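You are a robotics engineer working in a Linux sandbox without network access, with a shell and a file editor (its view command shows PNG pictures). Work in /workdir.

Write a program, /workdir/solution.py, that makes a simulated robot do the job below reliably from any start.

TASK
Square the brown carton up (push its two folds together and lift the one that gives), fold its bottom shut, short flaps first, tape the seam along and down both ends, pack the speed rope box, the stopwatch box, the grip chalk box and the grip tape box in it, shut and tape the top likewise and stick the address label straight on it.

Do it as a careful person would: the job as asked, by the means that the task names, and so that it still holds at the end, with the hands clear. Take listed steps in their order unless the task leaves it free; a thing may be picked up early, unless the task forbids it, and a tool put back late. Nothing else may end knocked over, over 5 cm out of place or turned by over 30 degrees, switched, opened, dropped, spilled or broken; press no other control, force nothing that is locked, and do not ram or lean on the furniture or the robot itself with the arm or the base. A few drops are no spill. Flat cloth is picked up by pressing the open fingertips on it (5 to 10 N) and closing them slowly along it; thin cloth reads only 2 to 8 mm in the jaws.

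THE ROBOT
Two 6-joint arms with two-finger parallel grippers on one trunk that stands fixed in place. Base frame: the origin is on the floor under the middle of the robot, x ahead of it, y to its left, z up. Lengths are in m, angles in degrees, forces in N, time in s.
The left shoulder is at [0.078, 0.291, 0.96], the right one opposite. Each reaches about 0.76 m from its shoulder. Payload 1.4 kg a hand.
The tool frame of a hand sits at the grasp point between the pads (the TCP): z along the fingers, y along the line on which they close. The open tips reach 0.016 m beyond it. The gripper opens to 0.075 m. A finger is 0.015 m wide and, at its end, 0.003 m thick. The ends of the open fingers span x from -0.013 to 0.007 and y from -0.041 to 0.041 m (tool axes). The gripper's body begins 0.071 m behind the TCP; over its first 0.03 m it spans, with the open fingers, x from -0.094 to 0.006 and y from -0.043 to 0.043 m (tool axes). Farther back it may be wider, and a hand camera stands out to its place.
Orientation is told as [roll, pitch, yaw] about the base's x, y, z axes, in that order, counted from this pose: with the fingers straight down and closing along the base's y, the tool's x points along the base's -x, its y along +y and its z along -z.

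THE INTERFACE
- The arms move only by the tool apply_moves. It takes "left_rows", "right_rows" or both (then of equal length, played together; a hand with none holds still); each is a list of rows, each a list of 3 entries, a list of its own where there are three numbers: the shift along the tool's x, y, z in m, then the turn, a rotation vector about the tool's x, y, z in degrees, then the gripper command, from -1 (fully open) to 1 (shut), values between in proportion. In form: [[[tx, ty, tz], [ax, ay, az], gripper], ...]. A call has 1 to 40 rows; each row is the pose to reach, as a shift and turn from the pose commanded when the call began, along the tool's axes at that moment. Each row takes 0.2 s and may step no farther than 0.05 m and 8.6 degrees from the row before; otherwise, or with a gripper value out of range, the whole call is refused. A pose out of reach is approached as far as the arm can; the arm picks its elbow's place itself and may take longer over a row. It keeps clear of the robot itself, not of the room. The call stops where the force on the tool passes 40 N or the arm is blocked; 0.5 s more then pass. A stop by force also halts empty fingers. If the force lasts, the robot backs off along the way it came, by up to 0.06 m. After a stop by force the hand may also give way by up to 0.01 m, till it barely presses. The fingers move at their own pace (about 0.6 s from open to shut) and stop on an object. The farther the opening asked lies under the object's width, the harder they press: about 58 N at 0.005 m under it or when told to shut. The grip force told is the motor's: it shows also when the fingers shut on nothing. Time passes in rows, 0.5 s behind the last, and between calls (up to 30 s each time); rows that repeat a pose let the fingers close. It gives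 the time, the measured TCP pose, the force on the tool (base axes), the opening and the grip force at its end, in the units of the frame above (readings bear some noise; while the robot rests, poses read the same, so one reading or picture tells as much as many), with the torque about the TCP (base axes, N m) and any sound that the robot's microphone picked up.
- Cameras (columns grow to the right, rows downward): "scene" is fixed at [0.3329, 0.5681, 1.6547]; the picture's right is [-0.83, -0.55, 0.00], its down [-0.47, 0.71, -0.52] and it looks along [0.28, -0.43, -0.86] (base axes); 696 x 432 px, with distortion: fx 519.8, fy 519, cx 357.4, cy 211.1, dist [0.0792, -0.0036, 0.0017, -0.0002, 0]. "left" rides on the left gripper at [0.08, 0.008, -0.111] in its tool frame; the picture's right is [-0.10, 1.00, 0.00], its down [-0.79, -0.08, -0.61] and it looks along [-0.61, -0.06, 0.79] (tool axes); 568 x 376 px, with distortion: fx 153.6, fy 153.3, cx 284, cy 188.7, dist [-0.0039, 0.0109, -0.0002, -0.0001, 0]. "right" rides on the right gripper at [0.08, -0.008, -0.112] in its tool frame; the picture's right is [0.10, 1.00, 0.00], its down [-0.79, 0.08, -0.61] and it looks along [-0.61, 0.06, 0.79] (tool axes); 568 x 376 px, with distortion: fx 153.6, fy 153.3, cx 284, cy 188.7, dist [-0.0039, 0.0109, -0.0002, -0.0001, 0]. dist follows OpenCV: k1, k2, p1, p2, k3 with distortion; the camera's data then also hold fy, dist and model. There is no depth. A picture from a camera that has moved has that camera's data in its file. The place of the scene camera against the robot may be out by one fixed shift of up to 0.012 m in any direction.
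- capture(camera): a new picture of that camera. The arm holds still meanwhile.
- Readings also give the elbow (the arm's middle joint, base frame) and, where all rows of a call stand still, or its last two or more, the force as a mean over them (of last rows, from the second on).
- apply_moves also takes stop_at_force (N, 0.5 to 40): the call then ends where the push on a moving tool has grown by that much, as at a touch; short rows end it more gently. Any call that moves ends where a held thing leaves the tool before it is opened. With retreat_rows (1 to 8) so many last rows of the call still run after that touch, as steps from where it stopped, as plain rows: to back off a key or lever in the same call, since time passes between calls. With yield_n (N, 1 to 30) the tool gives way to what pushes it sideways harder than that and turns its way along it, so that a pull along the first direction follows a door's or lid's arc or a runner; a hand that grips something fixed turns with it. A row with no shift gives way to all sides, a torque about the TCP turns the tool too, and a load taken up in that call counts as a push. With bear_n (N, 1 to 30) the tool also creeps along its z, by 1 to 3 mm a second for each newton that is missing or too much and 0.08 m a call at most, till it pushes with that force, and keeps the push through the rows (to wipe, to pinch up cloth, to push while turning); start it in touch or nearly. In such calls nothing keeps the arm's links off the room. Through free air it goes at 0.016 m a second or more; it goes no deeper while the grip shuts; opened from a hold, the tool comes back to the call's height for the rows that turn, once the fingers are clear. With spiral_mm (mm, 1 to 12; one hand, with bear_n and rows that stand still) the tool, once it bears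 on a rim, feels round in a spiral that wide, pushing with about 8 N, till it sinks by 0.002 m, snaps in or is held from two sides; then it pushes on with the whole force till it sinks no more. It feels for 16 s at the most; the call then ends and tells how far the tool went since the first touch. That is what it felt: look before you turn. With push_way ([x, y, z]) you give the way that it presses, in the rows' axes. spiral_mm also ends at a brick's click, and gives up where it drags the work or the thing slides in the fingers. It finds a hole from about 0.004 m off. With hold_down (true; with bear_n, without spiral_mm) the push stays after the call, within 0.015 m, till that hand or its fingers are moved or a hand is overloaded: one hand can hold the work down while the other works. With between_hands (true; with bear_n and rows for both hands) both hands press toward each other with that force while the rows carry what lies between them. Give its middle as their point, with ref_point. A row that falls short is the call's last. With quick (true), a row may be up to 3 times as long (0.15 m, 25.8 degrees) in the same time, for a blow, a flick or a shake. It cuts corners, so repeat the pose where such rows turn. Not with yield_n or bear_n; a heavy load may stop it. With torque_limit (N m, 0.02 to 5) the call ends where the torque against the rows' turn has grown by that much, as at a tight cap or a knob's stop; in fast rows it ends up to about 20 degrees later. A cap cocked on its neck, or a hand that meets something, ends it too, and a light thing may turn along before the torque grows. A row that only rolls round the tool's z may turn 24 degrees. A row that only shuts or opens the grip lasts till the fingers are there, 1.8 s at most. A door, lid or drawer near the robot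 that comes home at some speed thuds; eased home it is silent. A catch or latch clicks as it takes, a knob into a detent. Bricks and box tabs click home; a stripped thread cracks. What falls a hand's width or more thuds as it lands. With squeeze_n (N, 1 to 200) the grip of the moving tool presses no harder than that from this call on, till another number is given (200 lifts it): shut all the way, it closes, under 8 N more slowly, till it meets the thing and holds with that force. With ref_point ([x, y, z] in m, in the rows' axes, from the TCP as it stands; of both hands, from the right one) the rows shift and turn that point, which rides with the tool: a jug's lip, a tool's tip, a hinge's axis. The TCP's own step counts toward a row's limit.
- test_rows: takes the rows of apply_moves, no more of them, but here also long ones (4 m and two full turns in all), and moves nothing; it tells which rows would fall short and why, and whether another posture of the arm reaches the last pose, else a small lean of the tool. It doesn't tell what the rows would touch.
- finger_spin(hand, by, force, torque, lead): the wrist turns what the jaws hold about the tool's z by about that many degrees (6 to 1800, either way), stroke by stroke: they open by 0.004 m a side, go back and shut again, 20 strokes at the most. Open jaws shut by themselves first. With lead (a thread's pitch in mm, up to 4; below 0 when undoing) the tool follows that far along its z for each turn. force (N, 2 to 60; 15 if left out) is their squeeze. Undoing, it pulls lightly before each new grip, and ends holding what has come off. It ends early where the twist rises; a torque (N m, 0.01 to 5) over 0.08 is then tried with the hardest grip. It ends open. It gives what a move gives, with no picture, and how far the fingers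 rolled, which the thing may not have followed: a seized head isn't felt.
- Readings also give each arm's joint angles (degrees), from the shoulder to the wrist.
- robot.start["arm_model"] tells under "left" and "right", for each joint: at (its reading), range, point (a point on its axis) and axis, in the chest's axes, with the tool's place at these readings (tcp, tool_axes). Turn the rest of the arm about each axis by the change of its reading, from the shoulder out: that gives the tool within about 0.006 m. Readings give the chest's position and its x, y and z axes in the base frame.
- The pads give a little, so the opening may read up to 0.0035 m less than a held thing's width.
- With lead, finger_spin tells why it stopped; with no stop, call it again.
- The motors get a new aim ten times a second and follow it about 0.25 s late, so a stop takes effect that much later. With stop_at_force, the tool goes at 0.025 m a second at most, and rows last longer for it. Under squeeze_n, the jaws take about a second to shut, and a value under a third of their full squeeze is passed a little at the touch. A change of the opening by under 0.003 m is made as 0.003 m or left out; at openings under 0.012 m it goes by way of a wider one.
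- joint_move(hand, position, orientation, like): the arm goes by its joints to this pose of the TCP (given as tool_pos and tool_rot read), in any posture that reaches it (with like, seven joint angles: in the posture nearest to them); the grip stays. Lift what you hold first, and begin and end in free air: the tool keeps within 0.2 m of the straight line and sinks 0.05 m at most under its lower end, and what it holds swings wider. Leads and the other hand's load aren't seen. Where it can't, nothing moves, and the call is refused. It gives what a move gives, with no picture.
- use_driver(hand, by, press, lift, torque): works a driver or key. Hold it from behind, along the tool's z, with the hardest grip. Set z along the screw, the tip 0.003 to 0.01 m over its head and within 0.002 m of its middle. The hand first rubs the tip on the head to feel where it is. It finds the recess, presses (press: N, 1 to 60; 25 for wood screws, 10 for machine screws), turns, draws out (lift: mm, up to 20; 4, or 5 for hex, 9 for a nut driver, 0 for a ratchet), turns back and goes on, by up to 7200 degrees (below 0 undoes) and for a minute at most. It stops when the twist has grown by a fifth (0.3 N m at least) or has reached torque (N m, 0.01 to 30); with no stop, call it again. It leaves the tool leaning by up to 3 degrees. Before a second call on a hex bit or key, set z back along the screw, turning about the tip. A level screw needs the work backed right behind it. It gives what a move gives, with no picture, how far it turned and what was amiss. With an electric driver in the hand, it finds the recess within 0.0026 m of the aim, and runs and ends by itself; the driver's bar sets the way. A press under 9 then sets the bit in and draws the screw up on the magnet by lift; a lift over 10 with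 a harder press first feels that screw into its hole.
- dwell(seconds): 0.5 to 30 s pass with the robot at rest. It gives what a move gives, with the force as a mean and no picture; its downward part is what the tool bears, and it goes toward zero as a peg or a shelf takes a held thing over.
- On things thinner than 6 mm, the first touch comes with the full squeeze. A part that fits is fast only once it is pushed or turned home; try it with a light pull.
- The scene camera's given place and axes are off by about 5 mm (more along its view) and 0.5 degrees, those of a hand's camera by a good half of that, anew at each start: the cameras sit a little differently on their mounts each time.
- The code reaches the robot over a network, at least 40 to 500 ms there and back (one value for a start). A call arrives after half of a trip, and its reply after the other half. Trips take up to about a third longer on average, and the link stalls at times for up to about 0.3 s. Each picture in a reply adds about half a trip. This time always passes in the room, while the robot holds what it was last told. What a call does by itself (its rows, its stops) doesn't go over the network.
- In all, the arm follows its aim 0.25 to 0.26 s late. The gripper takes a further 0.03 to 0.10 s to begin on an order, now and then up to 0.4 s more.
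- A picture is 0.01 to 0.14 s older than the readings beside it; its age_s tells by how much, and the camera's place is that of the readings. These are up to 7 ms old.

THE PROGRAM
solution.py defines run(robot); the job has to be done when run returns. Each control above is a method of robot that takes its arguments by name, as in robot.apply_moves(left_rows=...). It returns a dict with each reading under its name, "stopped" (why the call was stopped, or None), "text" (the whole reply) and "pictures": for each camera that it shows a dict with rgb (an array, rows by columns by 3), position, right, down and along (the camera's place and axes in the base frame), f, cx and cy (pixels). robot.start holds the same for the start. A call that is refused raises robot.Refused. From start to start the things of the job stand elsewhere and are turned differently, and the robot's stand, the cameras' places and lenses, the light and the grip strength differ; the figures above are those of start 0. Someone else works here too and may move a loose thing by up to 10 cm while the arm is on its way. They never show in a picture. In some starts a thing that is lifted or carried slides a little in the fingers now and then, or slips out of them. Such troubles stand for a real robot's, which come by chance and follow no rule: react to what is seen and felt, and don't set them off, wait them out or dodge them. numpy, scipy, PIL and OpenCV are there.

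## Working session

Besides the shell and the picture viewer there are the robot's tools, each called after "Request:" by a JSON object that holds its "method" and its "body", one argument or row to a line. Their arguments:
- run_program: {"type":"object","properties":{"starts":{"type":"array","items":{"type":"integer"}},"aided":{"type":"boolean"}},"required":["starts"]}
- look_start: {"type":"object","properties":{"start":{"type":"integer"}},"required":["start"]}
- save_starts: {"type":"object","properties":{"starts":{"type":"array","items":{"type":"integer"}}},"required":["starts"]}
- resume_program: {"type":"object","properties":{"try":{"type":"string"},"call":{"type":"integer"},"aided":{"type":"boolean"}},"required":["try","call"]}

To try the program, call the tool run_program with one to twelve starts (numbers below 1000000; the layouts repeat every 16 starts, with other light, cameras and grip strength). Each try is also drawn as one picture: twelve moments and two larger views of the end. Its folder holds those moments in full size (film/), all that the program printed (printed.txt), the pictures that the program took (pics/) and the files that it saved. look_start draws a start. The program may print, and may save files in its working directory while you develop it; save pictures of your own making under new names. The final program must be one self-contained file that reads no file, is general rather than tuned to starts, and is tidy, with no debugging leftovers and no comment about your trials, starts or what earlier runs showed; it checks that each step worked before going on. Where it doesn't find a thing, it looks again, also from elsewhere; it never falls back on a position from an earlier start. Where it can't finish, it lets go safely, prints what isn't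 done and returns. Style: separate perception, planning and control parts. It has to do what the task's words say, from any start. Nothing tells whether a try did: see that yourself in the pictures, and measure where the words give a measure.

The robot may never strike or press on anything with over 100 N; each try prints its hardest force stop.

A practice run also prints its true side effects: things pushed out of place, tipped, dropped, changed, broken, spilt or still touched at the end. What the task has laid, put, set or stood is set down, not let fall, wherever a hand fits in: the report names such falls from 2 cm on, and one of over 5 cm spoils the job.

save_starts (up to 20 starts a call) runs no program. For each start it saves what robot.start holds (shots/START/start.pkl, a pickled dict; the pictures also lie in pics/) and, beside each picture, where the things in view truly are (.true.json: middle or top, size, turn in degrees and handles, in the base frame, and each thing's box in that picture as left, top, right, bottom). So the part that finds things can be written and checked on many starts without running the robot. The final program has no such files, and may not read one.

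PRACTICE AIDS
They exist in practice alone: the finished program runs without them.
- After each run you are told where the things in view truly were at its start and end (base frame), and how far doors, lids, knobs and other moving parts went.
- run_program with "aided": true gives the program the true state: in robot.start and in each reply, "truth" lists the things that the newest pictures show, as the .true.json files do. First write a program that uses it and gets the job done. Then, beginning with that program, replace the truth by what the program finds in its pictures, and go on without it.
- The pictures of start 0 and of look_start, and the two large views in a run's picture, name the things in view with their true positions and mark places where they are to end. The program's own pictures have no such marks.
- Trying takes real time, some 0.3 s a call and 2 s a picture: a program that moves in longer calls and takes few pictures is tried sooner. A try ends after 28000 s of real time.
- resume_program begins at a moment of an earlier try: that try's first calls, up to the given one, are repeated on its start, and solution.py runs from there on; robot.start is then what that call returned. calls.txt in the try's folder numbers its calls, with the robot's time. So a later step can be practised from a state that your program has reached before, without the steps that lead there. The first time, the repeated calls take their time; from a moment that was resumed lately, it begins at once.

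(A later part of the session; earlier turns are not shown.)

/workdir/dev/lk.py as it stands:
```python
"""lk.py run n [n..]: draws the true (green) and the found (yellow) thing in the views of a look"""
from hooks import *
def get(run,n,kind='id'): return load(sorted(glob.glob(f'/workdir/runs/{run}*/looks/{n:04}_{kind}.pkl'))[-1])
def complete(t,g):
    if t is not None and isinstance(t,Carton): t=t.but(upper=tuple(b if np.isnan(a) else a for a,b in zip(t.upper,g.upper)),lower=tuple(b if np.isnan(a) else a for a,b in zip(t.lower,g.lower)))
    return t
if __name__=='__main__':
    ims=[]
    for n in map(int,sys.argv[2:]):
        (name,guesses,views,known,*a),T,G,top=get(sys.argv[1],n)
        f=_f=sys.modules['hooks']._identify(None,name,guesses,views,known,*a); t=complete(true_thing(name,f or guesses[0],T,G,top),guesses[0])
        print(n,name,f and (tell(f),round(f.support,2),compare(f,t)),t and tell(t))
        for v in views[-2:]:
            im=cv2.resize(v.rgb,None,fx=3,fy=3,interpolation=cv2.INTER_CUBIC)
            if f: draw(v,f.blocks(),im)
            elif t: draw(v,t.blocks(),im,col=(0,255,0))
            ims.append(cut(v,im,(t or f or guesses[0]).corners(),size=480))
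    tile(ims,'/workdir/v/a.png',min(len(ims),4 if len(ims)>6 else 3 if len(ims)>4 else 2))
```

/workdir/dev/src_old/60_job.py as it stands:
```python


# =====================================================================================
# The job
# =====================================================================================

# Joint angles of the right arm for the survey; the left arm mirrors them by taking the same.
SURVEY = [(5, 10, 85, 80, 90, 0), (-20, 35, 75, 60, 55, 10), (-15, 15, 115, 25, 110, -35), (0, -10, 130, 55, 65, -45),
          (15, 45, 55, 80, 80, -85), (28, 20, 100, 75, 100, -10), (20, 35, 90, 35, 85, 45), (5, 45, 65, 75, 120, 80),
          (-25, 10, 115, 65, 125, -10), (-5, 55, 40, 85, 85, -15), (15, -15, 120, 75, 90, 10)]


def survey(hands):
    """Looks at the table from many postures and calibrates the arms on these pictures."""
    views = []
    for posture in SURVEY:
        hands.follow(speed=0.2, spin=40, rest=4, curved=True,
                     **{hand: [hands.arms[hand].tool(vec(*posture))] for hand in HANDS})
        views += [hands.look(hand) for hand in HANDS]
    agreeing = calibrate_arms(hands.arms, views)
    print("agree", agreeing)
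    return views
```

```bash
cd /workdir; cat dev/src/05_models.py; cat dev/src/35_worker.py
```

```text
# =====================================================================================
# Models: the shapes of the things, and of the robot among them
# =====================================================================================

TABLE, MAT = 0.72, 0.722
MAT_SIZE = vec(0.30, 0.42, 0.002)
CORNERS = np.array([(x, y, z) for x in (-1, 1) for y in (-1, 1) for z in (-1, 1)], float)
EDGES = np.array([(a, b) for b in range(8) for a in range(b) if abs(CORNERS[a] - CORNERS[b]).sum() == 2])


class Block:
    """A cuboid of one material."""

    def __init__(self, pose, size, material=None):
        self.pose, self.half, self.material = pose, np.asarray(size, float) / 2, material

    def corners(self):
        return self.pose.at(CORNERS * self.half)

    def lines(self):
        return self.corners()[EDGES]

    def inner_points(self, step):
        counts = np.maximum(1, np.round(2 * self.half / step)).astype(int)
        grid = np.meshgrid(*[(2 * np.arange(n) + 1) / n - 1 for n in counts])
        return self.pose.at(np.stack(grid, -1).reshape(-1, 3) * self.half)


class Disc(Block):
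    """A cylinder about its z axis."""

    RIM = np.array([(cosd(a), sind(a), 1) for a in range(0, 361, 20)])

    def lines(self):
        rim = self.pose.at(self.RIM * self.half)
        return np.stack([rim[:-1], rim[1:]], 1)

    def inner_points(self, step):
        points = super().inner_points(step)
        return points[np.linalg.norm(self.pose.local(points)[:, :2], axis=1) < self.half[0]]


class Blocks:
    """Many blocks, arranged for measuring distances and casting rays."""

    def __init__(self, blocks):
        self.R = np.array([b.pose.R for b in blocks]).reshape(-1, 3, 3)
        self.p = np.array([b.pose.p for b in blocks]).reshape(-1, 1, 3)
        self.half = np.array([b.half for b in blocks]).reshape(-1, 1, 3)
        self.round = np.array([isinstance(b, Disc) for b in blocks], bool)

    def distances(self, points):
        """From each block (rows) to each point (columns); negative inside."""
        local = (points - self.p) @ self.R
        local[self.round, :, 0] = np.linalg.norm(local[self.round, :, :2], axis=-1)
        local[self.round, :, 1] = 0
        beyond = abs(local) - self.half
        return np.linalg.norm(np.maximum(beyond, 0), axis=-1) + np.minimum(beyond.max(-1), 0)

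    def hits(self, origin, rays):
        """How far along each unit ray (columns) each block (rows) begins."""
        o, d = (origin - self.p) @ self.R, rays @ self.R + 1e-12
        near, far = (-np.sign(d) * self.half - o) / d, (np.sign(d) * self.half - o) / d
        for k in np.flatnonzero(self.round):
            a, b = (d[k, :, :2] ** 2).sum(1), d[k, :, :2] @ o[k, 0, :2]
            square = b * b - a * ((o[k, 0, :2] ** 2).sum() - self.half[k, 0, 0] ** 2)
            root = np.sign(square) * np.sqrt(abs(square))
            near[k, :, :2], far[k, :, :2] = ((-b - root) / a)[:, None], ((-b + root) / a)[:, None]
        near, far = near.max(-1), far.min(-1)
        return np.where((near < far) & (near > 0), near, np.inf)


class Thing:
    """Something with a pose; its blocks follow from that."""

    SUPPORT = 0.3  # the share of its edges that pictures must show for it to count as found

    def __init__(self, pose):
        self.pose = pose

    def but(self, **changes):
        other = copy.copy(self)
        other.__dict__.update(changes)
        return other

    def varied(self, x, y, yaw):
        return self.but(pose=Pose(self.pose.p + (x, y, 0), rz(yaw) @ self.pose.R))

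    def put(self, x, y, yaw):
        return self.varied(x - self.pose.p[0], y - self.pose.p[1], yaw - self.pose.yaw)

    def other_forms(self):
        """How else it may be found lying."""
        return []

    def hull(self):
        """Blocks that cover all of it."""
        return self.blocks()

    def marks(self):
        """Blocks whose colours it shows from every side."""
        return self.blocks()

    def corners(self):
        return np.vstack([block.corners() for block in self.blocks()])

    def footing(self):
        """The points that have to stand over the table."""
        return self.pose.p[None]


class Mat(Thing):
    SUPPORT = 0.2

    def blocks(self):
        return [Block(self.pose, MAT_SIZE, "mat")]


class Box(Thing):
    """One of the goods. Its size is given as it lies: length, width, height."""

    KINDS = {"speed rope box": ("orange", vec(0.15, 0.048, 0.036)), "grip chalk box": ("green", vec(0.07, 0.052, 0.036)),
             "grip tape box": ("purple", vec(0.09, 0.046, 0.034)), "stopwatch box": ("blue", vec(0.085, 0.056, 0.028))}
    CENTRE_OF_MASS, WEIGHT = FREE, 1.1

    def __init__(self, name, pose):
        super().__init__(pose)
        self.name = name
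        self.colour, self.size = self.KINDS[name]

    def other_forms(self):
        return [self.but(size=self.size[[0, 2, 1]], pose=self.pose + (self.size[1] - self.size[2]) / 2 * Z)]

    def on_the_mat(self):
        return self.pose.p[2] - self.size[2] / 2 > MAT - 0.001

    def blocks(self):
        return [Block(self.pose, self.size, self.colour)]


class Gun(Thing):
    """The tape gun: x from the handle toward the roller, z along the axis of its roll."""

    HEIGHT = TABLE + 0.029
    ROLLER, CENTRE_OF_MASS, WEIGHT = vec(0.141, -0.05, 0), vec(0.02, 0, -0.005), 4.5
    PARTS = [(Block, (-0.087, -0.0177, -0.001), (0.127, 0.02, 0.028), "red"),
             (Disc, (0.0365, 0.01, -0.001), (0.108, 0.108, 0.048), "tape"),
             (Disc, (0.0365, 0.01, 0.0), (0.07, 0.07, 0.048), "red"),
             (Disc, (0.141, -0.05, -0.003), (0.024, 0.024, 0.05), "dark")]

    def blocks(self):
        return [kind(self.pose @ Pose(place), size, material) for kind, place, size, material in self.PARTS]

    def hull(self):
        return self.blocks() + [Block(self.pose @ Pose((0.1, -0.02, -0.003), rz(-35)), (0.09, 0.05, 0.052))]


class Label(Thing):
    """The address label: x along its long side."""

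    SIZE = vec(0.085, 0.06, 0.0004)

    def blocks(self):
        return [Block(self.pose, self.SIZE, "white")]


class Feeder(Thing):
    """The label feeder with its label: x points away from the side on which the label stands out."""

    SIZE, SUPPORT = vec(0.107, 0.117, 0.073), 0.18

    def label(self):
        return Label(self.pose @ Pose((-0.045, 0, self.SIZE[2] / 2 + 0.001)))

    def blocks(self):
        return [Block(self.pose, self.SIZE, "dark")] + self.label().blocks()

    def marks(self):
        return [Block(self.pose @ Pose((-0.05, 0, -0.012)), (0.004, 0.115, 0.048), "dark")] + self.label().blocks()


class Placard(Thing):
    """The leaning sheet with the instructions, seen from the middle of its foot. It is known by its brown drawings."""

    DRAWINGS = [(0.153, 0.22), (0.05, 0.228), (-0.052, 0.23), (-0.152, 0.23), (0.153, 0.138), (0.053, 0.14), (-0.05, 0.13),
                (0.11, 0.052), (-0.1, 0.046)]

    def blocks(self):
        return [Block(self.pose @ Pose(FREE, ry(30)) @ Pose((0, y, z)), (0.002, 0.05, 0.05), "drawing") for y, z in self.DRAWINGS]

    def hull(self):
        return [Block(self.pose @ Pose(FREE, ry(30)) @ Pose((0.01, 0, 0.152)), (0.03, 0.43, 0.31))]


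class Carton(Thing):
    """The carton, seen from the middle of its walls: x along the long walls, z toward the end that is worked on.

    Walls and flaps count 0 (+x, short), 1 (+y, long), 2 (-x, short), 3 (-y, long). `shear` is the angle between the
    walls (90: square); a flap's angle is 0 in line with its wall and 90 when shut."""

    LENGTH, WIDTH, FLAP, BOARD = 0.202, 0.152, 0.075, 0.0037
    HINGE = (0.044, 0.048, 0.044, 0.048)
    WEIGHT = 0.9

    def __init__(self, pose, shear=90.0, upper=(0, 0, 0, 0), lower=(0, 0, 0, 0)):
        super().__init__(pose)
        self.shear, self.upper, self.lower = shear, tuple(upper), tuple(lower)

    @classmethod
    def lying(cls, x, y, yaw, shear):
        """The carton on its long wall, with the flaps of the bottom toward its frame's -y."""
        return cls(Pose((x, y, MAT + 0.002 + cls.WIDTH / 2 * sind(shear)), rz(yaw) @ rx(90)), shear)

    def hinge(self, wall):
        """The frame of an upper flap's hinge: x along it, y inward, z up the wall."""
        across = vec(cosd(self.shear), sind(self.shear), 0)
        middle = [X * self.LENGTH, across * self.WIDTH, -X * self.LENGTH, -across * self.WIDTH][wall] / 2
        return self.pose @ Pose(middle + Z * self.HINGE[wall], rz([self.shear, 180, 180 + self.shear, 0][wall]))

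    def sheared(self, shear, wall):
        """With another shear, and this wall where it is."""
        other = self.but(shear=shear)
        return other.but(pose=self.pose + (self.hinge(wall).p - other.hinge(wall).p))

    def folded(self, angles):
        """With the upper flaps that are named by their walls at these angles."""
        return self.but(upper=tuple(angles.get(wall, angle) for wall, angle in enumerate(self.upper)))

    @property
    def heading(self):
        """The yaw of its long walls, unless it lies on one of them."""
        return atand(-self.pose.R[0, 1], self.pose.R[1, 1])

    def stands(self):
        return self.pose.R[2, 2] > 0.9

    def loose_flaps(self):
        """The ranges in which the upper flaps may be found."""
        return dict.fromkeys(range(4), (-70, 90)) if self.stands() else {}

    def likely_upsets(self):
        """Itself, and how it may lie after a mishap."""
        if abs(self.pose.R[2, 1]) > 0.9:
            return [self] + [self.sheared(shear, 3) for shear in (3.4, 25, 40, 55, 70, 82)]
        return [self]

    def footing(self):
        return np.vstack([wall.corners() for wall in self.blocks()[:4]])

    def surrounds(self, point):
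        return (abs(self.pose.local(point)[:2]) < (self.LENGTH / 2, self.WIDTH / 2)).all()

    def span(self, wall):
        return self.LENGTH if wall % 2 else self.WIDTH

    def flap(self, wall, angle, end=1):
        turned = Pose(Z * self.HINGE[wall] * (end - 1), ry(90 - 90 * end) @ rx(-angle))
        return Block(self.hinge(wall) @ turned @ Pose(Z * self.FLAP / 2), (self.span(wall) - 0.008, self.BOARD, self.FLAP), "card")

    def blocks(self):
        walls = [Block(self.hinge(k) @ Pose(-Z * self.HINGE[k]), (self.span(k), self.BOARD, 2 * self.HINGE[k]), "card")
                 for k in range(4)]
        return (walls + [self.flap(k, angle) for k, angle in enumerate(self.upper)]
                + [self.flap(k, angle, -1) for k, angle in enumerate(self.lower)])


TRUNK = Block(Pose((0, 0, 0.75)), (0.2, 0.53, 0.16))
FINGER_BALLS = np.array([(0, 0.001, 0.012, 0.005), (-0.004, 0.003, 0.0, 0.009), (-0.01, 0.005, -0.018, 0.013),
                         (-0.008, 0.009, -0.04, 0.014), (-0.03, 0.009, -0.04, 0.014), (-0.01, 0.013, -0.062, 0.015),
                         (-0.052, 0.013, -0.062, 0.015)])
BODY_BALLS = np.array([(x, y, -0.087, 0.018) for x in (-0.08, -0.044, -0.01) for y in (-0.043, -0.014, 0.014, 0.043)]
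                      + [(0.085, y, -0.122, 0.026) for y in (-0.008, 0.008)]
                      + [(-0.044, 0, -0.125, 0.034), (-0.08, 0, -0.165, 0.032), (0.035, 0, -0.125, 0.015)])


def placed(balls, pose):
    """Balls are rows of x, y, z and radius."""
    return np.column_stack([pose.at(balls[:, :3]), balls[:, 3]])


def arm_balls(arm, angles, opening):
    """Balls that cover the fingers, the hand, the forearm and (the last five) the upper arm."""
    (shoulder, elbow, wrist, cuff), tool = arm.chain(angles)
    finger, steps = FINGER_BALLS + (0, opening / 2, 0, 0), np.linspace(0, 1, 6)[:, None]
    links = np.vstack([cuff, (cuff + wrist) / 2, wrist + steps * (elbow - wrist), elbow + steps[1:] * (shoulder - elbow)])
    return np.vstack([placed(np.vstack([finger, finger * (1, -1, 1, 1), BODY_BALLS]), tool),
                      np.column_stack([links, [0.042] * 8 + [0.05] * 5])])


def thing_balls(thing):
    """Balls that about cover a thing."""
    rows = []
    for block in thing.hull():
        radius = max(block.half.min(), 0.012)
        points = block.inner_points(1.5 * radius)
        rows.append(np.column_stack([points, np.full(len(points), radius if block.half.min() > 0.005 else 0.005)]))
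        if not isinstance(block, Disc):
            rows.append(np.column_stack([block.corners(), np.zeros(8)]))
    return np.vstack(rows)


# =====================================================================================
# Control: going about, looking, taking and setting down
# =====================================================================================

# Joint angles for the survey, the same for both arms, and what is added to them from round to round.
SURVEY = [(5, 10, 85, 80, 90, 0), (-20, 35, 75, 60, 55, 10), (-15, 15, 115, 25, 110, -35), (0, -10, 130, 55, 65, -45),
          (15, 45, 55, 80, 80, -85), (28, 20, 100, 75, 100, -10), (20, 35, 90, 35, 85, 45), (5, 45, 65, 75, 120, 80),
          (-25, 10, 115, 65, 125, -10), (-5, 55, 40, 85, 85, -15), (15, -15, 120, 75, 90, 10), (-15, 10, 85, 65, 90, 0)]
SURVEY_CHANGES = [(0, 0, 0, 0, 0, 0), (-3, -3, -3, -2, -8, 12), (-2, -5, 0, -6, 8, -12)]


class Cargo:
    """A thing in the jaws, in the tool's frame, with the opening that it gave and the place that it was taken from."""

    def __init__(self, name, origin, grasp, width):
        self.name, self.origin, self.width = name, origin, width
        self.thing = origin.but(pose=grasp.inverse())

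    @property
    def grasp(self):
        return self.thing.pose.inverse()


class Worker:
    """Joins eyes, plans and hands, and keeps what is known of the things."""

    def __init__(self, robot):
        self.hands, self.things = Hands(robot), {}
        self.planner = Planner(self.hands.arms, self.things)
        self.cargo, self.pinching, self.first_seen, self.packed = {}, set(), {}, {}
        self.lens, self.neutral = {}, {}

    @property
    def carton(self):
        return self.things["carton"]

    def idle(self, hand):
        return hand not in self.cargo and hand not in self.pinching and not self.hands.push[hand].any()

    def until(self, done, act, what, tries=3):
        """Acts until it is seen to be done; picks itself up after mishaps."""
        for _ in range(tries):
            if done():
                return
            try:
                act()
            except Failed as mishap:
                print(f"While trying to {what}: {mishap}")
                self.recover()
        if not done():
            raise Failed(f"could not {what}")

    def recover(self):
        """Takes the hands off everything but what they still carry, and looks at the carton and at anything dropped."""
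        dropped = []
        for hand in HANDS:
            if hand in self.cargo and not self.holds(hand):
                cargo, tool = self.cargo[hand], self.hands.pose(hand)
                dropped.append(cargo.name)
                self.release(hand, cargo.origin.put(*tool.at(cargo.thing.pose.p)[:2], (tool @ cargo.thing.pose).yaw))
            with contextlib.suppress(Failed):
                self.back_off(hand)
        with contextlib.suppress(Failed):
            self.look("carton", *self.carton.likely_upsets(), flaps=self.carton.loose_flaps())
            for name in dropped:
                thing = self.look(name)
                if isinstance(thing, Box) and self.carton.surrounds(thing.pose.p):
                    self.stow(thing)

    def back_off(self, hand):
        hands = self.hands
        hands.move(hand, Way(push=FREE))
        hands.relieve(hand)
        if hand not in self.cargo:
            hands.load[hand] = None
            self.pinching.discard(hand)
            if hands.opening(hand) > 0.001:
                hands.set_jaws(hand, min(WIDE, hands.opening(hand) + 0.012))
        tool = hands.target(hand)
        if tool.p[2] < 0.98:
            hands.move(hand, Way(tool) + (0.05 * Z - 0.03 * tool.R[:, 2]), speed=0.06)

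    # ---- free motion

    def limbs(self):
        hands = self.hands
        return {hand: Limb(hands.arms[hand], hands.aim[hand], hands.jaws[hand] if hand not in self.cargo else self.cargo[hand].width,
                           thing_balls(self.cargo[hand].thing) if hand in self.cargo else NOTHING) for hand in HANDS}

    def go(self, **ways):
        """Takes the hands through free air to these waypoints; an idle hand makes room."""
        hands = self.hands
        goals = {hand: hands.reach(hand, way.pose_for(hands.arms[hand])) for hand, way in ways.items()}
        limbs = self.limbs()
        plan, slack = self.planner.routes(limbs, goals)
        for hand in set(HANDS) - set(ways):
            crowded = apart(limbs[hand].balls(), limbs[OTHER[hand]].at(goals[OTHER[hand]]).balls()) < 0.12
            if (slack < 0 or crowded) and self.idle(hand) and abs(limbs[hand].angles - PARK).max() > 1:
                roomy = self.planner.routes(limbs, {hand: PARK, **goals})
                plan, slack = roomy if roomy[1] > min(slack, 0) - 0.005 else (plan, slack)
        if slack < -0.035:
            raise Failed("there is no free way for the hands")
        for hand, postures in plan:
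            path = [Way(hands.arms[hand].tool(posture), push=FREE) for posture in postures]
            jaws = ways[hand].jaws if hand in ways and hand not in self.cargo else None
            hands.move(hand, *path, Way(jaws=jaws), curved=True, speed=0.12 if hand in self.cargo else 0.2, spin=40, rest=2)

    def take_posture(self, **postures):
        self.go(**{hand: Way(self.hands.arms[hand].tool(posture)) for hand, posture in postures.items()})

    def park(self, *hands):
        self.take_posture(**dict.fromkeys(hands, PARK))

    # ---- looking

    def survey(self):
        """Looks at the table from many postures, calibrates the arms and finds all things; looks again while one is missing."""
        hands, views = self.hands, []
        for change in SURVEY_CHANGES:
            for posture in np.add(SURVEY, change):
                hands.follow(speed=0.2, spin=40, rest=4, curved=True, **{hand: [hands.arms[hand].tool(posture)] for hand in HANDS})
                views += [hands.picture(hand) for hand in HANDS]
            self.stock(views)
            missing = [name for name in ("carton", "mat", "tape gun", "label feeder", *Box.KINDS) if not self.things.get(name)]
            if not missing:
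                return
        raise Failed(f"the {missing[0]} is nowhere to be seen")

    def stock(self, views):
        for view in views:
            self.lens[view.name] = copy.copy(view)
            self.lens[view.name].clear_to = np.where(view.hidden, 0, 9).astype(np.float32)
        for hand in HANDS:
            self.neutral[hand] = np.median(np.vstack([view.table_tints() for view in views if view.name == hand]), 0)
        for view in views:
            view.balance(self.neutral[view.name])
        self.things.update(take_stock(self.hands.arms, views))
        for hand in HANDS:
            self.hands.aim_at_rest(hand)
        self.first_seen = dict(self.things)

    def picture(self, hand):
        view = self.hands.picture(hand)
        view.balance(self.neutral[hand])
        return view

    def view(self, hand, points, hiding, earlier=(), facing=None):
        """A picture of these points; an idle hand first goes where it sees them well, and otherwise than the earlier views."""
        if self.idle(hand):
            limbs = self.limbs()
            posture = self.planner.lookout(limbs[hand], limbs[OTHER[hand]], self.lens[hand], points, hiding,
                                           [view.pose.p for view in earlier], facing)
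            if posture is not limbs[hand].angles:
                self.take_posture(**{hand: posture})
        return self.picture(hand)

    def in_sight(self, name):
        """All other things that may hide the named one."""
        held = [cargo.thing.but(pose=self.hands.pose(hand) @ cargo.thing.pose) for hand, cargo in self.cargo.items() if cargo.name != name]
        return self.planner.others(name) + held + [box.but(pose=self.carton.pose @ box.pose) for box in self.packed.values()]

    def look(self, name, *guesses, hands=HANDS, views=(), flaps=None):
        """Finds a thing anew, at one of the guesses or around the first, and looks again from elsewhere until it has."""
        guesses, views = guesses or (self.things[name],), list(views)
        self.things[name] = guesses[0]
        for extent, turns in ((0.12, 30), (0.12, 30), (0.2, 90), (0.35, 180)):
            known = self.in_sight(name)
            for hand in hands if not views or extent > 0.12 else ():
                views.append(self.view(hand, guesses[0].corners(), hulls(known), views))
            found = self.identify(name, guesses, views, known, extent, turns, flaps)
            if found:
                self.things[name] = found
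                return found
            views, hands = (views, HANDS) if extent > 0.12 else ([], hands)
        raise Failed(f"the {name} is nowhere to be seen")

    def identify(self, name, guesses, views, known, extent, turns, flaps):
        found = recognise(guesses, views, known, extent, turns)
        return fit_carton(found, views, known, flaps or {}) if found and name == "carton" else found

    def confirm(self, name, *hands):
        """Makes sure, from where the hands are about to take hold, that the thing has not been moved."""
        before, poses = self.things[name], [self.hands.target(hand) for hand in hands]
        found = self.look(name, hands=hands, views=[self.picture(hand) for hand in hands])
        distance, angle = found.pose.gap(before.pose)
        if distance > 0.015 or angle > 10:
            raise Failed(f"the {name} has been moved")
        if any(pose.gap(self.hands.target(hand))[0] > 0.001 for hand, pose in zip(hands, poses)):
            self.go(**{hand: Way(pose) for hand, pose in zip(hands, poses)})
        return found

    def check_cargo(self, hand, views):
        """Takes over how the thing lies in the jaws, and returns the grasp."""
        cargo = self.cargo[hand]
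        found = fit_in_hand(cargo.thing, self.hands.pose(hand), views, hulls(self.in_sight(cargo.name)))
        if not self.holds(hand):
            raise Failed(f"the {cargo.name} has slipped out of the fingers")
        if found.support > found.SUPPORT:
            cargo.thing = found
        return cargo.grasp

    def sees_tape(self):
        """Whether the tape is seen to run along the seam and well down both end walls."""
        carton, hiding = self.carton, hulls(self.in_sight("carton"))
        views = [self.view(hand, tape_track(carton, stretch)[0].reshape(-1, 3), hiding, facing=carton.pose.R @ facing)
                 for hand, stretch, facing in (("right", (0.105, 0.15), X), ("left", (-0.15, 0.1), unit(Z - X)))]
        carton = self.look("carton", views=views)
        return self.judge_tape(carton, views, hiding)

    def judge_tape(self, carton, views, hiding):
        return True

    def look_inside(self):
        """Finds out, from above, how the packed boxes lie."""
        views = [self.picture("right"), self.view("left", self.carton.corners(), [])]
        carton = self.look("carton", hands=["left"], views=views)
        self.packed = self.judge_inside(carton, views, self.packed)

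    def judge_inside(self, carton, views, packed):
        return fit_contents(carton, views, packed)

    def finish(self):
        """Sets down whatever is still held, and takes the hands clear."""
        for hand in HANDS:
            with contextlib.suppress(Failed):
                if not self.idle(hand):
                    self.back_off(hand)
                if hand in self.cargo:
                    self.put_back(hand)
        with contextlib.suppress(Failed):
            self.park(*HANDS)

    # ---- taking and setting down

    def holds(self, hand):
        """A label is too thin to be felt."""
        return self.hands.opening(hand) > 0.5 * self.cargo[hand].width - 0.002

    def descend(self, hand, pose, back, within=0.002):
        """Brings the hand exactly to a pose, from this far back."""
        hands = self.hands
        hands.move(hand, Way(pose) + back, rest=2)
        hands.settle(hand, within=within)
        hands.move(hand, pose, speed=0.05, rest=2)
        if -hands.lag(hand) @ unit(back) > 0.008 or np.linalg.norm(hands.lag(hand)) > 0.016:
            raise Failed("the fingers met something")

    def pick(self, hand, name, grasp, width, squeeze, back=Z):
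        """Takes hold of a thing; the grasp is a waypoint in its frame."""
        self.go(**{hand: Way(self.things[name].pose @ grasp.pose, grasp.jaws) + 0.09 * back})
        thing = self.confirm(name, hand)
        self.descend(hand, thing.pose @ grasp.pose, 0.04 * back, 0.006 if isinstance(thing, Box) else 0.002)
        opening = self.hands.grip(hand, squeeze)
        if not width - 0.005 < opening < width + 0.012:
            raise Failed(f"the fingers did not get hold of the {name}")
        self.cargo[hand], self.things[name] = Cargo(name, thing, grasp.pose, opening), None
        self.hands.load[hand] = thing.WEIGHT, grasp.pose.local(thing.CENTRE_OF_MASS)

    def release(self, hand, thing):
        self.things[self.cargo.pop(hand).name], self.hands.load[hand] = thing, None

    def stow(self, box):
        """From now on the box belongs to the carton's contents."""
        self.packed[box.name], self.things[box.name] = box.but(pose=self.carton.pose.inverse() @ box.pose), None

    def set_down(self, hand, thing, jaws):
        """Lowers what the hand holds from just above this place, lets go of it and rises."""
        hands, pose = self.hands, thing.pose @ self.cargo[hand].grasp
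        hands.lower(hand, Way(pose + 0.002 * Z))
        self.release(hand, thing)
        hands.move(hand, hands.target(hand) - 0.002 * Z, Way(jaws=jaws), rest=4)
        hands.move(hand, Way(hands.target(hand)) + 0.07 * Z)

    def carry(self, hand, thing, jaws):
        """Carries what the hand holds to this place, low over the table, and sets it down."""
        self.hands.shift(hand, 0.03 * Z)
        self.go(**{hand: Way(thing.pose @ self.cargo[hand].grasp) + 0.03 * Z})
        self.set_down(hand, thing, jaws)

    def put_back(self, hand):
        self.carry(hand, self.cargo[hand].origin, min(WIDE, self.cargo[hand].width + 0.03))

    def pinch(self, hand, pose_on, back, jaws=0.05, squeeze=30):
        """Takes hold of a flap at pose_on(carton)."""
        self.go(**{hand: Way(pose_on(self.carton), jaws) + back})
        self.hands.move(hand, pose_on(self.carton), speed=0.06, rest=2)
        self.close_on_flap(hand, squeeze)

    def close_on_flap(self, hand, squeeze, widest=0.01):
        self.pinching.add(hand)
        if not 0.001 < self.hands.grip(hand, squeeze) < widest:
            raise Failed("the fingers did not get hold of the flap")

    def unpinch(self, hand, away, openings=(0.015, 0.03)):
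        self.hands.move(hand, *[Way(jaws=opening, push=FREE) for opening in openings], rest=2)
        self.pinching.discard(hand)
        self.hands.shift(hand, away, speed=0.08)
```

```bash
cd /workdir/dev; cat pb.py sh.py dr.py dk.py; sed -n 1,200p hooks.py
```

```text
"""pb.py 'python condition on run,n,name,skill' [-v]: identify on the dumped looks, with statistics by skill"""
from hooks import *
from lk import complete
import hooks,multiprocessing as mp
def index():
    out=[]
    for d in sorted(glob.glob('/workdir/runs/1*')):
        if not os.path.exists(d+'/trace.txt'): continue
        stack={}
        for l in open(d+'/trace.txt'):
            ind=len(l)-len(l.lstrip(' ')); m=re.match(r' *(\d+) \d+s (\w+)',l)
            if m: stack[ind]=m[2]
            m=re.match(r' *~(\d+) ([a-z ]+) \dv',l)
            if m and os.path.exists(f'{d}/looks/{int(m[1]):04}_id.pkl'): out.append(dict(run=os.path.basename(d),n=int(m[1]),name=m[2],skill=stack.get(ind-3,'?')))
    return out
def case(c):
    (name,guesses,views,known,*a),T,G,top=load(f"/workdir/runs/{c['run']}/looks/{c['n']:04}_id.pkl")
    return name,guesses,views,known,a,T,G,top
def errors(f,t):
    d=(f.pose.p-t.pose.p)*1e3; e=dict(xy=np.hypot(*d[:2]),yaw=abs(rotvec(f.pose.R@t.pose.R.T)[2]),tilt=np.hypot(*rotvec(f.pose.R@t.pose.R.T)[:2]),sh=0,up=0)
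    if isinstance(f,Carton): e.update(sh=abs(f.shear-t.shear),up=np.nanmax([0]+[abs(a-min(b,90)) for a,b in zip(f.upper,t.upper)]))
    return e
def one(c):
    name,guesses,views,known,a,T,G,top=case(c); t0=time.process_time()
    f=hooks._identify(None,name,guesses,views,known,*a); t=true_thing(name,f or guesses[0],T,G,top)
    return dict(c,top=top,f=f and (f.support,f.score),e=f and t and errors(f,t),text=compare(f,t) if f else 'NF',true=t and tell(t),time=time.process_time()-t0,nv=len(views))
def bad(r): return not r['f'] or r['e'] and (r['e']['xy']>7 or r['e']['yaw']>3 or r['e']['sh']>6 or r['e']['up']>14 or 'WRONG' in r['text'])
def report(R,v):
    for key in sorted({(r['name'][:6] if r['name'] not in Box.KINDS else 'box',r['top']*(r['name']=='carton'),r['skill']) for r in R}):
        S_=[r for r in R if (r['name'][:6] if r['name'] not in Box.KINDS else 'box',r['top']*(r['name']=='carton'),r['skill'])==key]; E=[r['e'] for r in S_ if r['e']]
        q=lambda k:'/'.join(f'{x:.0f}' for x in np.percentile([e[k] for e in E],(50,90,100))) if E else '-'
        print(key[0],'T'*key[1],key[2][:18],len(S_),'NF',sum(not r['f'] for r in S_),'bad',sum(bool(r['f'] and bad(r)) for r in S_),'xy',q('xy'),'yaw',q('yaw'),*(('sh',q('sh'),'up',q('up')) if key[0]=='carton' else ()),
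              'sup',*[f'{x:.2f}' for x in np.percentile([r['f'][0] for r in S_ if r['f']] or [0],(0,50))])
    print('time',round(np.mean([r['time'] for r in R]),2))
    if v:
        for r in R:
            if bad(r): print(r['run'].replace('_start',':'),r['n'],r['name'][-9:],r['skill'][:12],r['nv'],r['f'] and f"{r['f'][0]:.2f}",r['text'],r['true'] if not r['f'] else '')
if __name__=='__main__':
    C=[c for c in index() if eval(sys.argv[1],{},c)]
    with mp.Pool(2) as p: R=p.map(one,C,4)
    pickle.dump(R,open('/tmp/pb.pkl','wb')); report(R,'-v' in sys.argv)
import pickle,sys
from pb import *
R=pickle.load(open('/tmp/pb.pkl','rb'))
for r in R:
    if eval(sys.argv[1],{'bad':bad(r)},r): print(r['run'].replace('_start',':'),r['n'],r['nv'],r['f'] and f"{r['f'][0]:.2f}",r['text'].replace('ERR ','').replace('-0 ','0 '),'|',r['true'] and re.sub(r'\(.*\) | zz1.0','',r['true']).replace('-0 ','0 '))
"""dr.py run:n ...: true thing (green) in the views; with -f the found one (yellow); -r raw"""
from pb import *
ims=[]
for a in [a for a in sys.argv[1:] if a[0]!='-']:
    r,k,n=a.split(':'); name,guesses,views,known,x,T,G,top=case(dict(run=f'{r}_start{k}',n=int(n)))
    f=hooks._identify(None,name,guesses,views,known,*x); t=complete(true_thing(name,f or guesses[0],T,G,top),guesses[0])
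    print(a,name,f and (tell(f),round(f.support,2),compare(f,t)),t and tell(t))
    for v in views[-2:]:
        im=cv2.resize(v.rgb,None,fx=3,fy=3,interpolation=cv2.INTER_CUBIC)
        if '-f' in sys.argv and f: draw(v,f.blocks(),im)
        elif '-r' not in sys.argv: draw(v,t.blocks(),im,col=(0,255,0))
        ims.append(cut(v,im,(t or f or guesses[0]).corners(),size=400))
tile(ims,'/workdir/v/a.png',min(len(ims),4))
"""development kit: the solution's parts plus tracing, checkpoints and truth"""
import glob,pickle,os,sys,json,time,types
if 'sol' not in sys.modules:
    sol=types.ModuleType('sol'); sys.modules['sol']=sol
    for f in sorted(glob.glob('/workdir/dev/src/*.py')): exec(compile(open(f).read(),f,'exec'),sol.__dict__)
import sol
from sol import *
np.set_printoptions(precision=3,suppress=True,linewidth=200)
A=vec
def tile(ims,out,cols=2,scale=1):
    ims=[cv2.resize(np.ascontiguousarray(i[...,::-1]),None,fx=scale,fy=scale,interpolation=cv2.INTER_CUBIC if scale>=1 else cv2.INTER_AREA) for i in ims]
    H=max(i.shape[0] for i in ims); W=max(i.shape[1] for i in ims); rows=-(-len(ims)//cols)
    o=np.zeros((rows*H,cols*W,3),np.uint8)
    for k,i in enumerate(ims): o[k//cols*H:k//cols*H+i.shape[0],k%cols*W:k%cols*W+i.shape[1]]=i
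    cv2.imwrite(out,o)

def crop(v,point,r,gamma=0.8):
    c=v.project(np.asarray(point)); im=cv2.getRectSubPix(v.rgb,(2*r,2*r),(float(c[0]),float(c[1])))
    im=(255*(im/255.)**gamma).astype(np.uint8)
    return im[::-1,::-1] if v.name in HANDS else im
def things(T):
    """models from a truth dict of the start"""
    o={n:Box(n,Pose(T[n]['centre'],rz(T[n]['yaw']))) for n in Box.KINDS if n in T}
    if 'red tape gun' in T: t=T['red tape gun']; o['gun']=Gun(Pose(t['centre'],rz(t['yaw'])))
    if 'address label' in T: t=T['address label']; L=Pose(t['centre'],rz(t['yaw']+90)); o['label']=Label(L); o['feeder']=Feeder(L@Pose((0.044,0,-0.0385)))
    if 'carton leaflet' in T: t=T['carton leaflet']; o['placard']=Placard(Pose((*t['centre'][:2],0.72),rz(t['yaw']+90))@Pose((-0.094,0,0)))
    c=T['C']; F=Pose(c['centre'],rz(c['yaw'])); a=3.4
    o['carton']=Carton(F@Pose((0.076*cosd(a),0,0.076*sind(a)),rx(90)),a)
    return o
def draw(v,blocks,im=None,s=3,col=(255,255,0)):
    if im is None: im=cv2.resize(v.rgb,None,fx=s,fy=s,interpolation=cv2.INTER_CUBIC)
    BB=Blocks(blocks)
    for b in blocks:
        for a,e in b.lines():
            P=a+np.linspace(0,1,max(2,int(np.linalg.norm(e-a)/0.006)))[:,None]*(e-a); d=P-v.pose.p; n=np.linalg.norm(d,axis=1)
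            for u in v.project(P)[BB.hits(v.pose.p,d/n[:,None]).min(0)>n-0.001]: cv2.circle(im,(int(round((u[0]+0.5)*s-0.5)),int(round((u[1]+0.5)*s-0.5))),1,col,-1)
    return im
def cut(v,im,points,s=3,pad=12,size=None):
    u=v.project(points); u=u[u[:,0]>-5e3]; h,w=v.rgb.shape[:2]
    x0,y0=np.clip(u.min(0)-pad,0,(w-9,h-9)).astype(int); x1,y1=np.clip(u.max(0)+pad,(x0+8,y0+8),(w,h)).astype(int); im=im[y0*s:y1*s,x0*s:x1*s]
    if size: f=size/max(im.shape[:2]); im=cv2.resize(im,None,fx=f,fy=f,interpolation=cv2.INTER_AREA)
    return im[::-1,::-1] if v.name in HANDS else im
def plot(sets,xr,yr,size=600,step=0.5):
    im=np.full((size,size,3),255,np.uint8); f=lambda x,y:(((x-xr[0])/(xr[1]-xr[0])*size),((yr[1]-y)/(yr[1]-yr[0])*size))
    for x in np.arange(np.ceil(xr[0]/step)*step,xr[1],step): u=int(f(x,0)[0]); cv2.line(im,(u,0),(u,size),(215,215,215)); cv2.putText(im,f'{x:.1f}',(u,size-3),0,0.35,(0,0,0))
    for y in np.arange(np.ceil(yr[0]/step)*step,yr[1],step): u=int(f(0,y)[1]); cv2.line(im,(0,u),(size,u),(215,215,215)); cv2.putText(im,f'{y:.1f}',(0,u),0,0.35,(0,0,0))
    for x,y,c in sets:
        u,w=f(np.asarray(x),np.asarray(y)); ok=(u>=0)&(u<size)&(w>=0)&(w<size); im[w[ok].astype(int),u[ok].astype(int)]=c
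    return im

"""tracing, checkpoints and truth for real runs. solution.py: from hooks import *; def run(robot): full(robot)"""
import sys,zlib,inspect,traceback; sys.path.insert(0,'/workdir/dev')
from dk import *
from sv import gauge
from scipy.optimize import least_squares
class S: n=0; TR={}; G=Pose(FREE); top=False; depth=0; w=None; aid=False; log=None; looks=0; verbose=False
def say(*a):
    if S.log is None: S.log=open('trace.txt','a')
    print(*a,file=S.log,flush=True)
def note(o):
    for t in o.get('truth',[]): S.TR[t['name'].replace('brown carton','C')]=dict(t,n=S.n)
_call=Hands.call
def call(s,control,**k):
    try: o=_call(s,control,**k)
    except s.robot.Refused as e: S.n+=1; say('   !! REFUSED',S.n,control,e); raise
    S.n+=1; note(o)
    extra=[l for l in o["text"].split("\n") if l and not l.startswith(('left_','right_','chest','clock','taken','stops so far')) and 'joints allow' not in l]
    if extra or o.get('stopped'): say('   !!',S.n,control,o.get('stopped'),str(extra)[:300])
    if control=='apply_moves':
        f=sys._getframe(1)
        while f and not f.f_code.co_filename.endswith('40_skills.py'): f=f.f_back
        who=f'{f.f_code.co_name}:{f.f_lineno}' if f else '?'
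        with open('moves.txt','a') as g:
            print(S.n,f"{s.reading['clock']:.0f}s",who,*[f"{h[0]} lag{np.round(s.lag(h)*1e3).astype(int)} F{np.round(s.exerted(h)).astype(int)} w{s.opening(h)*1e3:.1f}" for h in HANDS if h+'_rows' in k],brief(),file=g)
    return o
Hands.call=call
def fresh(): return {k:t for k,t in S.TR.items() if t['n']==S.n}
def true_gun_in_hand(w):
    t=fresh().get('red tape gun'); c=w and w.cargo.get('right')
    if not t or not c or c.name!='tape gun': return None
    tool=w.hands.pose('right'); P=tool@c.thing.pose; a,b=P.local(S.G.at(t['centre'])),P.local(S.G.at(t['handles'][0])); d=a-b
    return c.thing.but(pose=c.thing.pose@Pose((a[0]+0.002,0,a[2]-0.002),ry(-atand(d[2],d[0]))))
def gun_text():
    g=true_gun_in_hand(S.w)
    if not g: return ''
    d=GUN_TAPING_GRASP@g.pose if abs(g.pose.R[1,1]-GUN_TAPING_GRASP.R[1,1])<1 else GUN_CARRYING_GRASP@g.pose
    return f" gun{np.round((d.at(GUN_TAPING_GRASP.p)-GUN_TAPING_GRASP.p)*1e3).astype(int)} r{rotvec(d.R)[1]:.0f} t{fresh()['red tape gun']['tilt']} "
def brief():
    T=fresh(); c=T.get('C')
    l=T.get('address label'); l=f"label{l['centre']} y{l['yaw']} t{l['tilt']} " if l and S.top and S.w and ('address label' in S.w.things or 'label' in str(inspect.stack(0)[4:9])) else ''
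    return '| '+l+gun_text()+(f"{c['centre']} y{c['yaw']:.0f} t{c['tilt']} " if c else '')+' '.join(f"{''.join(w[0] for w in k.split()[1:])}={t['now']:.0f}" for k,t in sorted(T.items()) if 'now' in t and (('top' in k)==S.top or k=='C left wall'))
WALL={'right':0,'back':1,'left':2,'front':3}
def true_carton(est,T,G,top):
    if top: est=Carton(est.pose@Pose(FREE,ry(180)),180-est.shear)
    fl=[(WALL[k.split()[1]],1 if 'bottom' in k else -1,t) for k,t in T.items() if k.startswith('C ') and k.endswith('flap')]
    if len(fl)<2: return None
    sh=[t['now'] if 'back' not in k else 180-t['now'] for k,t in T.items() if k.startswith('C ') and k.endswith('wall')]
    shear=max(3.4,np.mean(sh)) if sh else est.shear
    def res(x,R0):
        c=Carton(Pose(est.pose.p+x[:3],rotation(x[3:]*500)@R0),shear); r=[]
        for w,e,t in fl:
            h=c.hinge(w); r+=[*(h.at(Z*c.HINGE[w]*(e-1))-G.at(t['pivot'])),*(0.05*(-e*h.R[:,0]-G.R@t['axis']))]
        return r
    best=min(((least_squares(res,np.zeros(6),args=(R0,)),R0) for R0 in (est.pose.R,rx(90)@est.pose.R,ry(90)@est.pose.R)),key=lambda a:a[0].cost); x,R0=best[0].x,best[1]
    up=[np.nan]*4; lo=[np.nan]*4
    for w,e,t in fl: (up if e>0 else lo)[w]=t['now']
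    c=Carton(Pose(est.pose.p+x[:3],rotation(x[3:]*500)@R0),shear,up,lo)
    if top: m=lambda a:[a[2],a[1],a[0],a[3]]; c=Carton(c.pose@Pose(FREE,ry(180)),180-shear,m(lo),m(up))
    return c.but(res=np.sqrt(2*best[0].cost/len(fl)))
def true_thing(name,est,T,G,top):
    if name=='carton': return true_carton(est,T,G,top)
    t=T.get({'tape gun':'red tape gun','label feeder':'address label'}.get(name,name))
    if t is None: return None
    P=G@Pose(t['centre'],rz(t['yaw']))
    if name=='label feeder': P=P@Pose(FREE,rz(90))@Pose((0.044,0,-0.0385))
    if name=='address label': P=P@Pose(FREE,rz(90))
    if name in Box.KINDS or name=='address label':
        if abs(wrap(P.yaw-est.pose.yaw))>90: P=P@Pose(FREE,rz(180))
    if name in Box.KINDS:
        size=Box.KINDS[name][1]; est=est.but(size=size[[0,2,1]] if 60<t['tilt']<120 else size)
    return est.but(pose=P,tilt=t['tilt'])
def tell(t):
    s=f"({t.pose.p[0]:.3f},{t.pose.p[1]:.3f},{t.pose.p[2]:.3f}) y{t.pose.yaw:.0f}"
    if isinstance(t,Carton): s+=f" zz{t.pose.R[2,2]:.1f} sh{t.shear:.0f} up["+' '.join(f'{a:.0f}' for a in t.upper)+']'
    return s
def compare(f,t):
    if t is None: return 'no truth'
    d=(f.pose.p-t.pose.p)*1e3; r=rotvec(f.pose.R@t.pose.R.T); s=f"ERR {d[0]:.0f},{d[1]:.0f},{d[2]:.0f} y{r[2]:.1f} t{np.hypot(*r[:2]):.0f}"
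    if isinstance(f,Carton): s+=f" sh{f.shear-t.shear:.0f} up["+' '.join(f'{a-b:.0f}' for a,b in zip(f.upper,t.upper))+']'
    elif t.tilt: s+=f' TILT {t.tilt}'
    if isinstance(f,Box) and f.size[1]!=t.size[1]: s+=' WRONGFORM'
    return s
def dump(kind,*a):
    os.makedirs('looks',exist_ok=True)
    def strip(o):
        if isinstance(o,View): o=copy.copy(o); o.cache={}
        return [strip(x) for x in o] if type(o) is list else o
    open(f'looks/{S.n:04}_{kind}.pkl','wb').write(zlib.compress(pickle.dumps(([strip(x) for x in a],fresh_all(),S.G,S.top)),1))
def fresh_all(): return {k:t for k,t in S.TR.items() if t['n']>=S.moved}
S.moved=0
_send=Hands.send
def send(s,*a):
    try: return _send(s,*a)
    finally:
        if any(s.push[h].any() for h in HANDS) or S.w and (S.w.cargo or S.w.pinching): S.moved=S.n
Hands.send=send
def load(f): return pickle.loads(zlib.decompress(open(f,'rb').read()))
_identify=Worker.identify
def identify(w,name,guesses,views,*a):
    t0=time.process_time(); f=_identify(w,name,guesses,views,*a); dump('id',name,list(guesses),views,*a)
    T=fresh_all(); t=true_thing(name,f or guesses[0],T,S.G,S.top)
    say(' '*S.depth+f"  ~{S.n} {name} {len(views)}v",'NOT FOUND' if f is None else f"{tell(f)} sup{f.support:.2f} {compare(f,t)}",f'{time.process_time()-t0:.1f}s','' if f or not t else 'true '+tell(t))
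    if S.aid and t is not None:
        g=f or guesses[0]
        if name=='carton': t=t.but(upper=tuple(b if np.isnan(a) else min(a,90) for a,b in zip(t.upper,g.upper)),lower=g.lower,pose=g.put(*t.pose.p[:2],g.pose.yaw-rotvec(g.pose.R@t.pose.R.T)[2]).pose)
        return t
    return f
Worker.identify=identify
_cargo=Worker.check_cargo
def check_cargo(w,hand,views):
    c=w.cargo[hand]; tool=w.hands.pose(hand); before=c.thing; dump('cargo',c.name,c.thing,tool,views,w.in_sight(c.name))
    try:
        g=_cargo(w,hand,views); t=S.aid and true_gun_in_hand(w)
        if t: say('      true gun vs fit',np.round(c.thing.pose.local(t.pose.p)*1e3),np.round(rotvec(c.thing.pose.R.T@t.pose.R))); c.thing=t; g=c.grasp
        return g
    finally:
        t=fresh_all().get({'tape gun':'red tape gun'}.get(c.name,c.name)); d=c.thing.pose.p-before.pose.p
        say(' '*S.depth+f"  ~{S.n} cargo {c.name} moved {np.round(d*1e3)} {np.round(rotvec(c.thing.pose.R@before.pose.R.T))} sup{getattr(c.thing,'support',0):.2f}",
            '' if not t else f"ERR(tool) {np.round((c.thing.pose.p-tool.local(S.G.at(t['centre'])))*1e3)} tilt {t['tilt']} mine {math.degrees(math.acos(np.clip((tool@c.thing.pose).R[2,2],-1,1))):.0f}")
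Worker.check_cargo=check_cargo
for _n in ('judge_tape','judge_inside'):
    def _w(f,n):
        def g(w,*a):
            dump(n,*a); r=f(w,*a); say(' '*S.depth+f'  ~{S.n} {n}','' if type(r) is dict else r); return r
        return g
    if hasattr(Worker,_n): setattr(Worker,_n,_w(getattr(Worker,_n),_n))
_inside=Worker.judge_inside
def true_contents(carton,packed,T,G,top):
    c=true_carton(carton,T,G,top); c=carton if c is None else c; out={}
    for n,b in packed.items():
        t=true_thing(n,b.but(pose=c.pose@b.pose),T,G,top); out[n]=t and t.but(pose=c.pose.inverse()@t.pose)
    return out
def judge_inside(w,carton,views,packed):
    r=_inside(w,carton,views,packed); t=true_contents(carton,packed,fresh_all(),S.G,S.top)
    for n in r: say(' '*S.depth+'     ',n,tell(r[n]),t[n] and compare(r[n],t[n]),t[n] and tell(t[n]))
    return {n:t[n] or r[n] for n in r} if S.aid else r
Worker.judge_inside=judge_inside
_stock=Worker.stock
def stock(w,views):
    dump('stock',views,w.hands.arms); _stock(w,views)
    pickle.dump(w.lens,open('lens.pkl','wb')); W=w.things
    if 'C' in S.TR:
        o=things(S.TR); o['tape gun']=o.get('gun'); o['label feeder']=o.get('feeder'); N_=[n for n in ['carton','tape gun',*Box.KINDS] if W.get(n) and o.get(n)]
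        S.G=gauge([W[n] for n in N_],[o[n] for n in N_])
        for n,f in W.items(): say('   ',n,f and tell(f),compare(f,true_thing(n,f,S.TR,S.G,False)) if f and o.get(n) else '')
Worker.stock=stock
def checkpoint(w,name):
    H=w.hands; keep=H.robot,H.reading,w.lens; H.robot=None; H.reading={k:v for k,v in H.reading.items() if k not in('pictures','truth')}; w.lens=None
    with open('states.pkl','ab') as f: pickle.dump((S.n,name,pickle.dumps((w,S.TR,S.G,S.top,S.moved))),f)
    H.robot,H.reading,w.lens=keep
def traced(f,name):
    @functools.wraps(f)
    def g(w,*a,**k):
        checkpoint(w,name); say(' '*S.depth+f"{S.n} {w.hands.reading['clock']:.0f}s {name}",*[x if isinstance(x,(str,int)) else tell(x) for x in a if isinstance(x,(str,int,Thing))]); S.depth+=1
        try: return f(w,*a,**k)
        except Failed as e: say(' '*S.depth+f'{S.n} FAILED in {name}: {e}'); raise
        finally: S.depth-=1
    return g
QUIET={'spring_back','holding_force','mat_front','mat_right','glide_poses','box_at','look_at_flaps','sealing_place','tumbling_place','take_by_the_sides','leave_the_sides','bring'}
for n,f in list(sol.__dict__.items()):
    if inspect.isfunction(f) and f.__code__.co_filename.endswith('40_skills.py') and f.__code__.co_varnames[:1]==('worker',) and n not in QUIET and not n.endswith('_needs'):
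        sol.__dict__[n]=globals()[n]=traced(f,n)
for n in ('recover','finish','survey'): setattr(Worker,n,traced(getattr(Worker,n),n))
sol.STEPS=tuple((a,getattr(sol,f.__name__,None) or getattr(Worker,f.__name__)) for a,f in sol.STEPS)
_turned=sol.turn_over
def _print(*a): say('   PRINT',*a)
sol.print=lambda *a:(print(*a),_print(*a))
_to=sol.turned_over
def _turned_over(c):
    if sys._getframe(1).f_code.co_name=='turn_over': S.top=True
    return _to(c)
sol.turned_over=_turned_over
def restore(run,n,name=None):
    d=sorted(glob.glob(f'/workdir/runs/{run}*'))[-1]; f=open(d+'/states.pkl','rb')
    while True:
        k,nm,b=pickle.load(f)
        if k==n and name in(None,nm): break
    w,S.TR,S.G,S.top,S.moved=pickle.loads(b); S.n=n; S.w=w; w.lens=pickle.load(open(d+'/lens.pkl','rb'))
    return w
def resume(robot,run,n,name=None):
    w=restore(run,n,name); H=w.hands; H.robot=robot; pickle.dump(w.lens,open('lens.pkl','wb'))
    if 'left_tool_pos' in robot.start:
        gap=max(H.read_pose(h).gap(Pose(robot.start[h+'_tool_pos'],from_rpy(*robot.start[h+'_tool_rot'])))[0] for h in HANDS)
        assert gap<0.004,f'wrong call {gap}'
    return w
def steps(w,first=0,last=99,before=None):
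    try:
        if before: before()
        for what,step in sol.STEPS[first:last]: step(w)
        print('DONE')
    except (Failed,w.hands.robot.Refused) as e: sol.print('STOPPED',e); return
    except Exception: say(traceback.format_exc()); raise
    if last>=len(sol.STEPS): w.finish()
    else: checkpoint(w,'end'); say(S.n,'end')
def begin(robot):
    note(robot.start); S.w=Worker(robot); return S.w
def full(robot,last=99): steps(begin(robot),0,last)
```

```bash
cd /workdir/dev; grep -n "look(\|confirm(\|check_cargo(\|look_inside\|sees_tape\|\.view(\|\.picture(" src/40_skills.py src/60_job.py; cat src/60_job.py
```

```text
src/40_skills.py:58:    worker.confirm("carton", *HANDS)
src/40_skills.py:63:    worker.look("carton", worker.carton.but(pose=poses[-1]), worker.carton)
src/40_skills.py:80:    worker.look("carton", goal, carton)
src/40_skills.py:110:    worker.look("carton", goal, carton)
src/40_skills.py:130:    touch = Way(worker.confirm(name, hand).pose @ touch, SHUT)
src/40_skills.py:134:    worker.look(name, goal, box, hands=[hand])
src/40_skills.py:160:    worker.look(name, hands=[hand], views=[worker.picture(hand)])
src/40_skills.py:213:    carton = worker.confirm("carton", *HANDS)
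src/40_skills.py:260:    worker.look("carton", *worker.carton.sheared(30, 3).likely_upsets())
src/40_skills.py:272:    worker.look("carton", *worker.carton.sheared(80, 3).likely_upsets())
src/40_skills.py:300:    worker.look("carton", standing, lying)
src/40_skills.py:324:    return worker.look("carton", carton.folded(expected), carton, flaps=ranges)
src/40_skills.py:357:        worker.look("carton")
src/40_skills.py:388:    worker.look("carton", *[carton.sheared(shear, 2 - SIDE[holder]) for shear in (80, 90, 100)], flaps={0: (0, 20), 2: (0, 20)})
src/40_skills.py:530:    worker.look("tape gun", hands=["right"], views=[worker.picture("right")])
src/40_skills.py:588:    worker.look("carton", worker.carton.folded(SHUT_FLAPS))
src/40_skills.py:602:    taping = Taping(carton, worker.check_cargo("right", [worker.picture(hand) for hand in HANDS]))
src/40_skills.py:634:        taped.append(worker.sees_tape() and in_one_piece)
src/40_skills.py:677:    worker.look("carton", tumble.turned(90), tumble.turned(0), carton)
src/40_skills.py:732:    views = [worker.picture("right"), worker.view("left", worker.carton.corners(), [])]
src/40_skills.py:733:    packing = Packing(worker.look("carton", hands=["left"], views=views), worker.packed)
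src/40_skills.py:734:    *above, floor = packing.descent(cargo.thing, worker.check_cargo("right", views))
src/40_skills.py:743:    worker.look_inside()
src/40_skills.py:755:    worker.look_inside()
src/40_skills.py:770:    worker.look_inside()
src/40_skills.py:815:    label = worker.confirm("label feeder", "right").label()
src/40_skills.py:829:        views.append(worker.view("left", np.vstack([held.corners()] * 4 + [worker.carton.corners()[:32]]), [], views, held.pose.R[:, 2]))
src/40_skills.py:830:    place = label_place(worker.look("carton", hands=["left"], views=views))
src/40_skills.py:831:    pose = place @ tilt @ worker.check_cargo("right", views) + 0.008 * Z
src/40_skills.py:850:    return worker.look("address label")


# =====================================================================================
# The job as a whole
# =====================================================================================

STEPS = (("finding the things", Worker.survey), ("squaring the carton up", square_up), ("folding the bottom shut", fold_bottom),
         ("taping the bottom", tape_seam), ("turning the carton over", turn_over), ("packing the boxes", pack),
         ("folding the top shut", fold_top), ("taping the top", tape_seam), ("putting the tape gun back", return_gun),
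         ("sticking the label on", stick_label))


def run(robot):
    worker = Worker(robot)
    for k, (_, step) in enumerate(STEPS):
        try:
            step(worker)
        except Exception as trouble:
            print(f"Stopped: {trouble}. Not done: {', '.join(what for what, _ in STEPS[k:])}.")
            break
    worker.finish()
```

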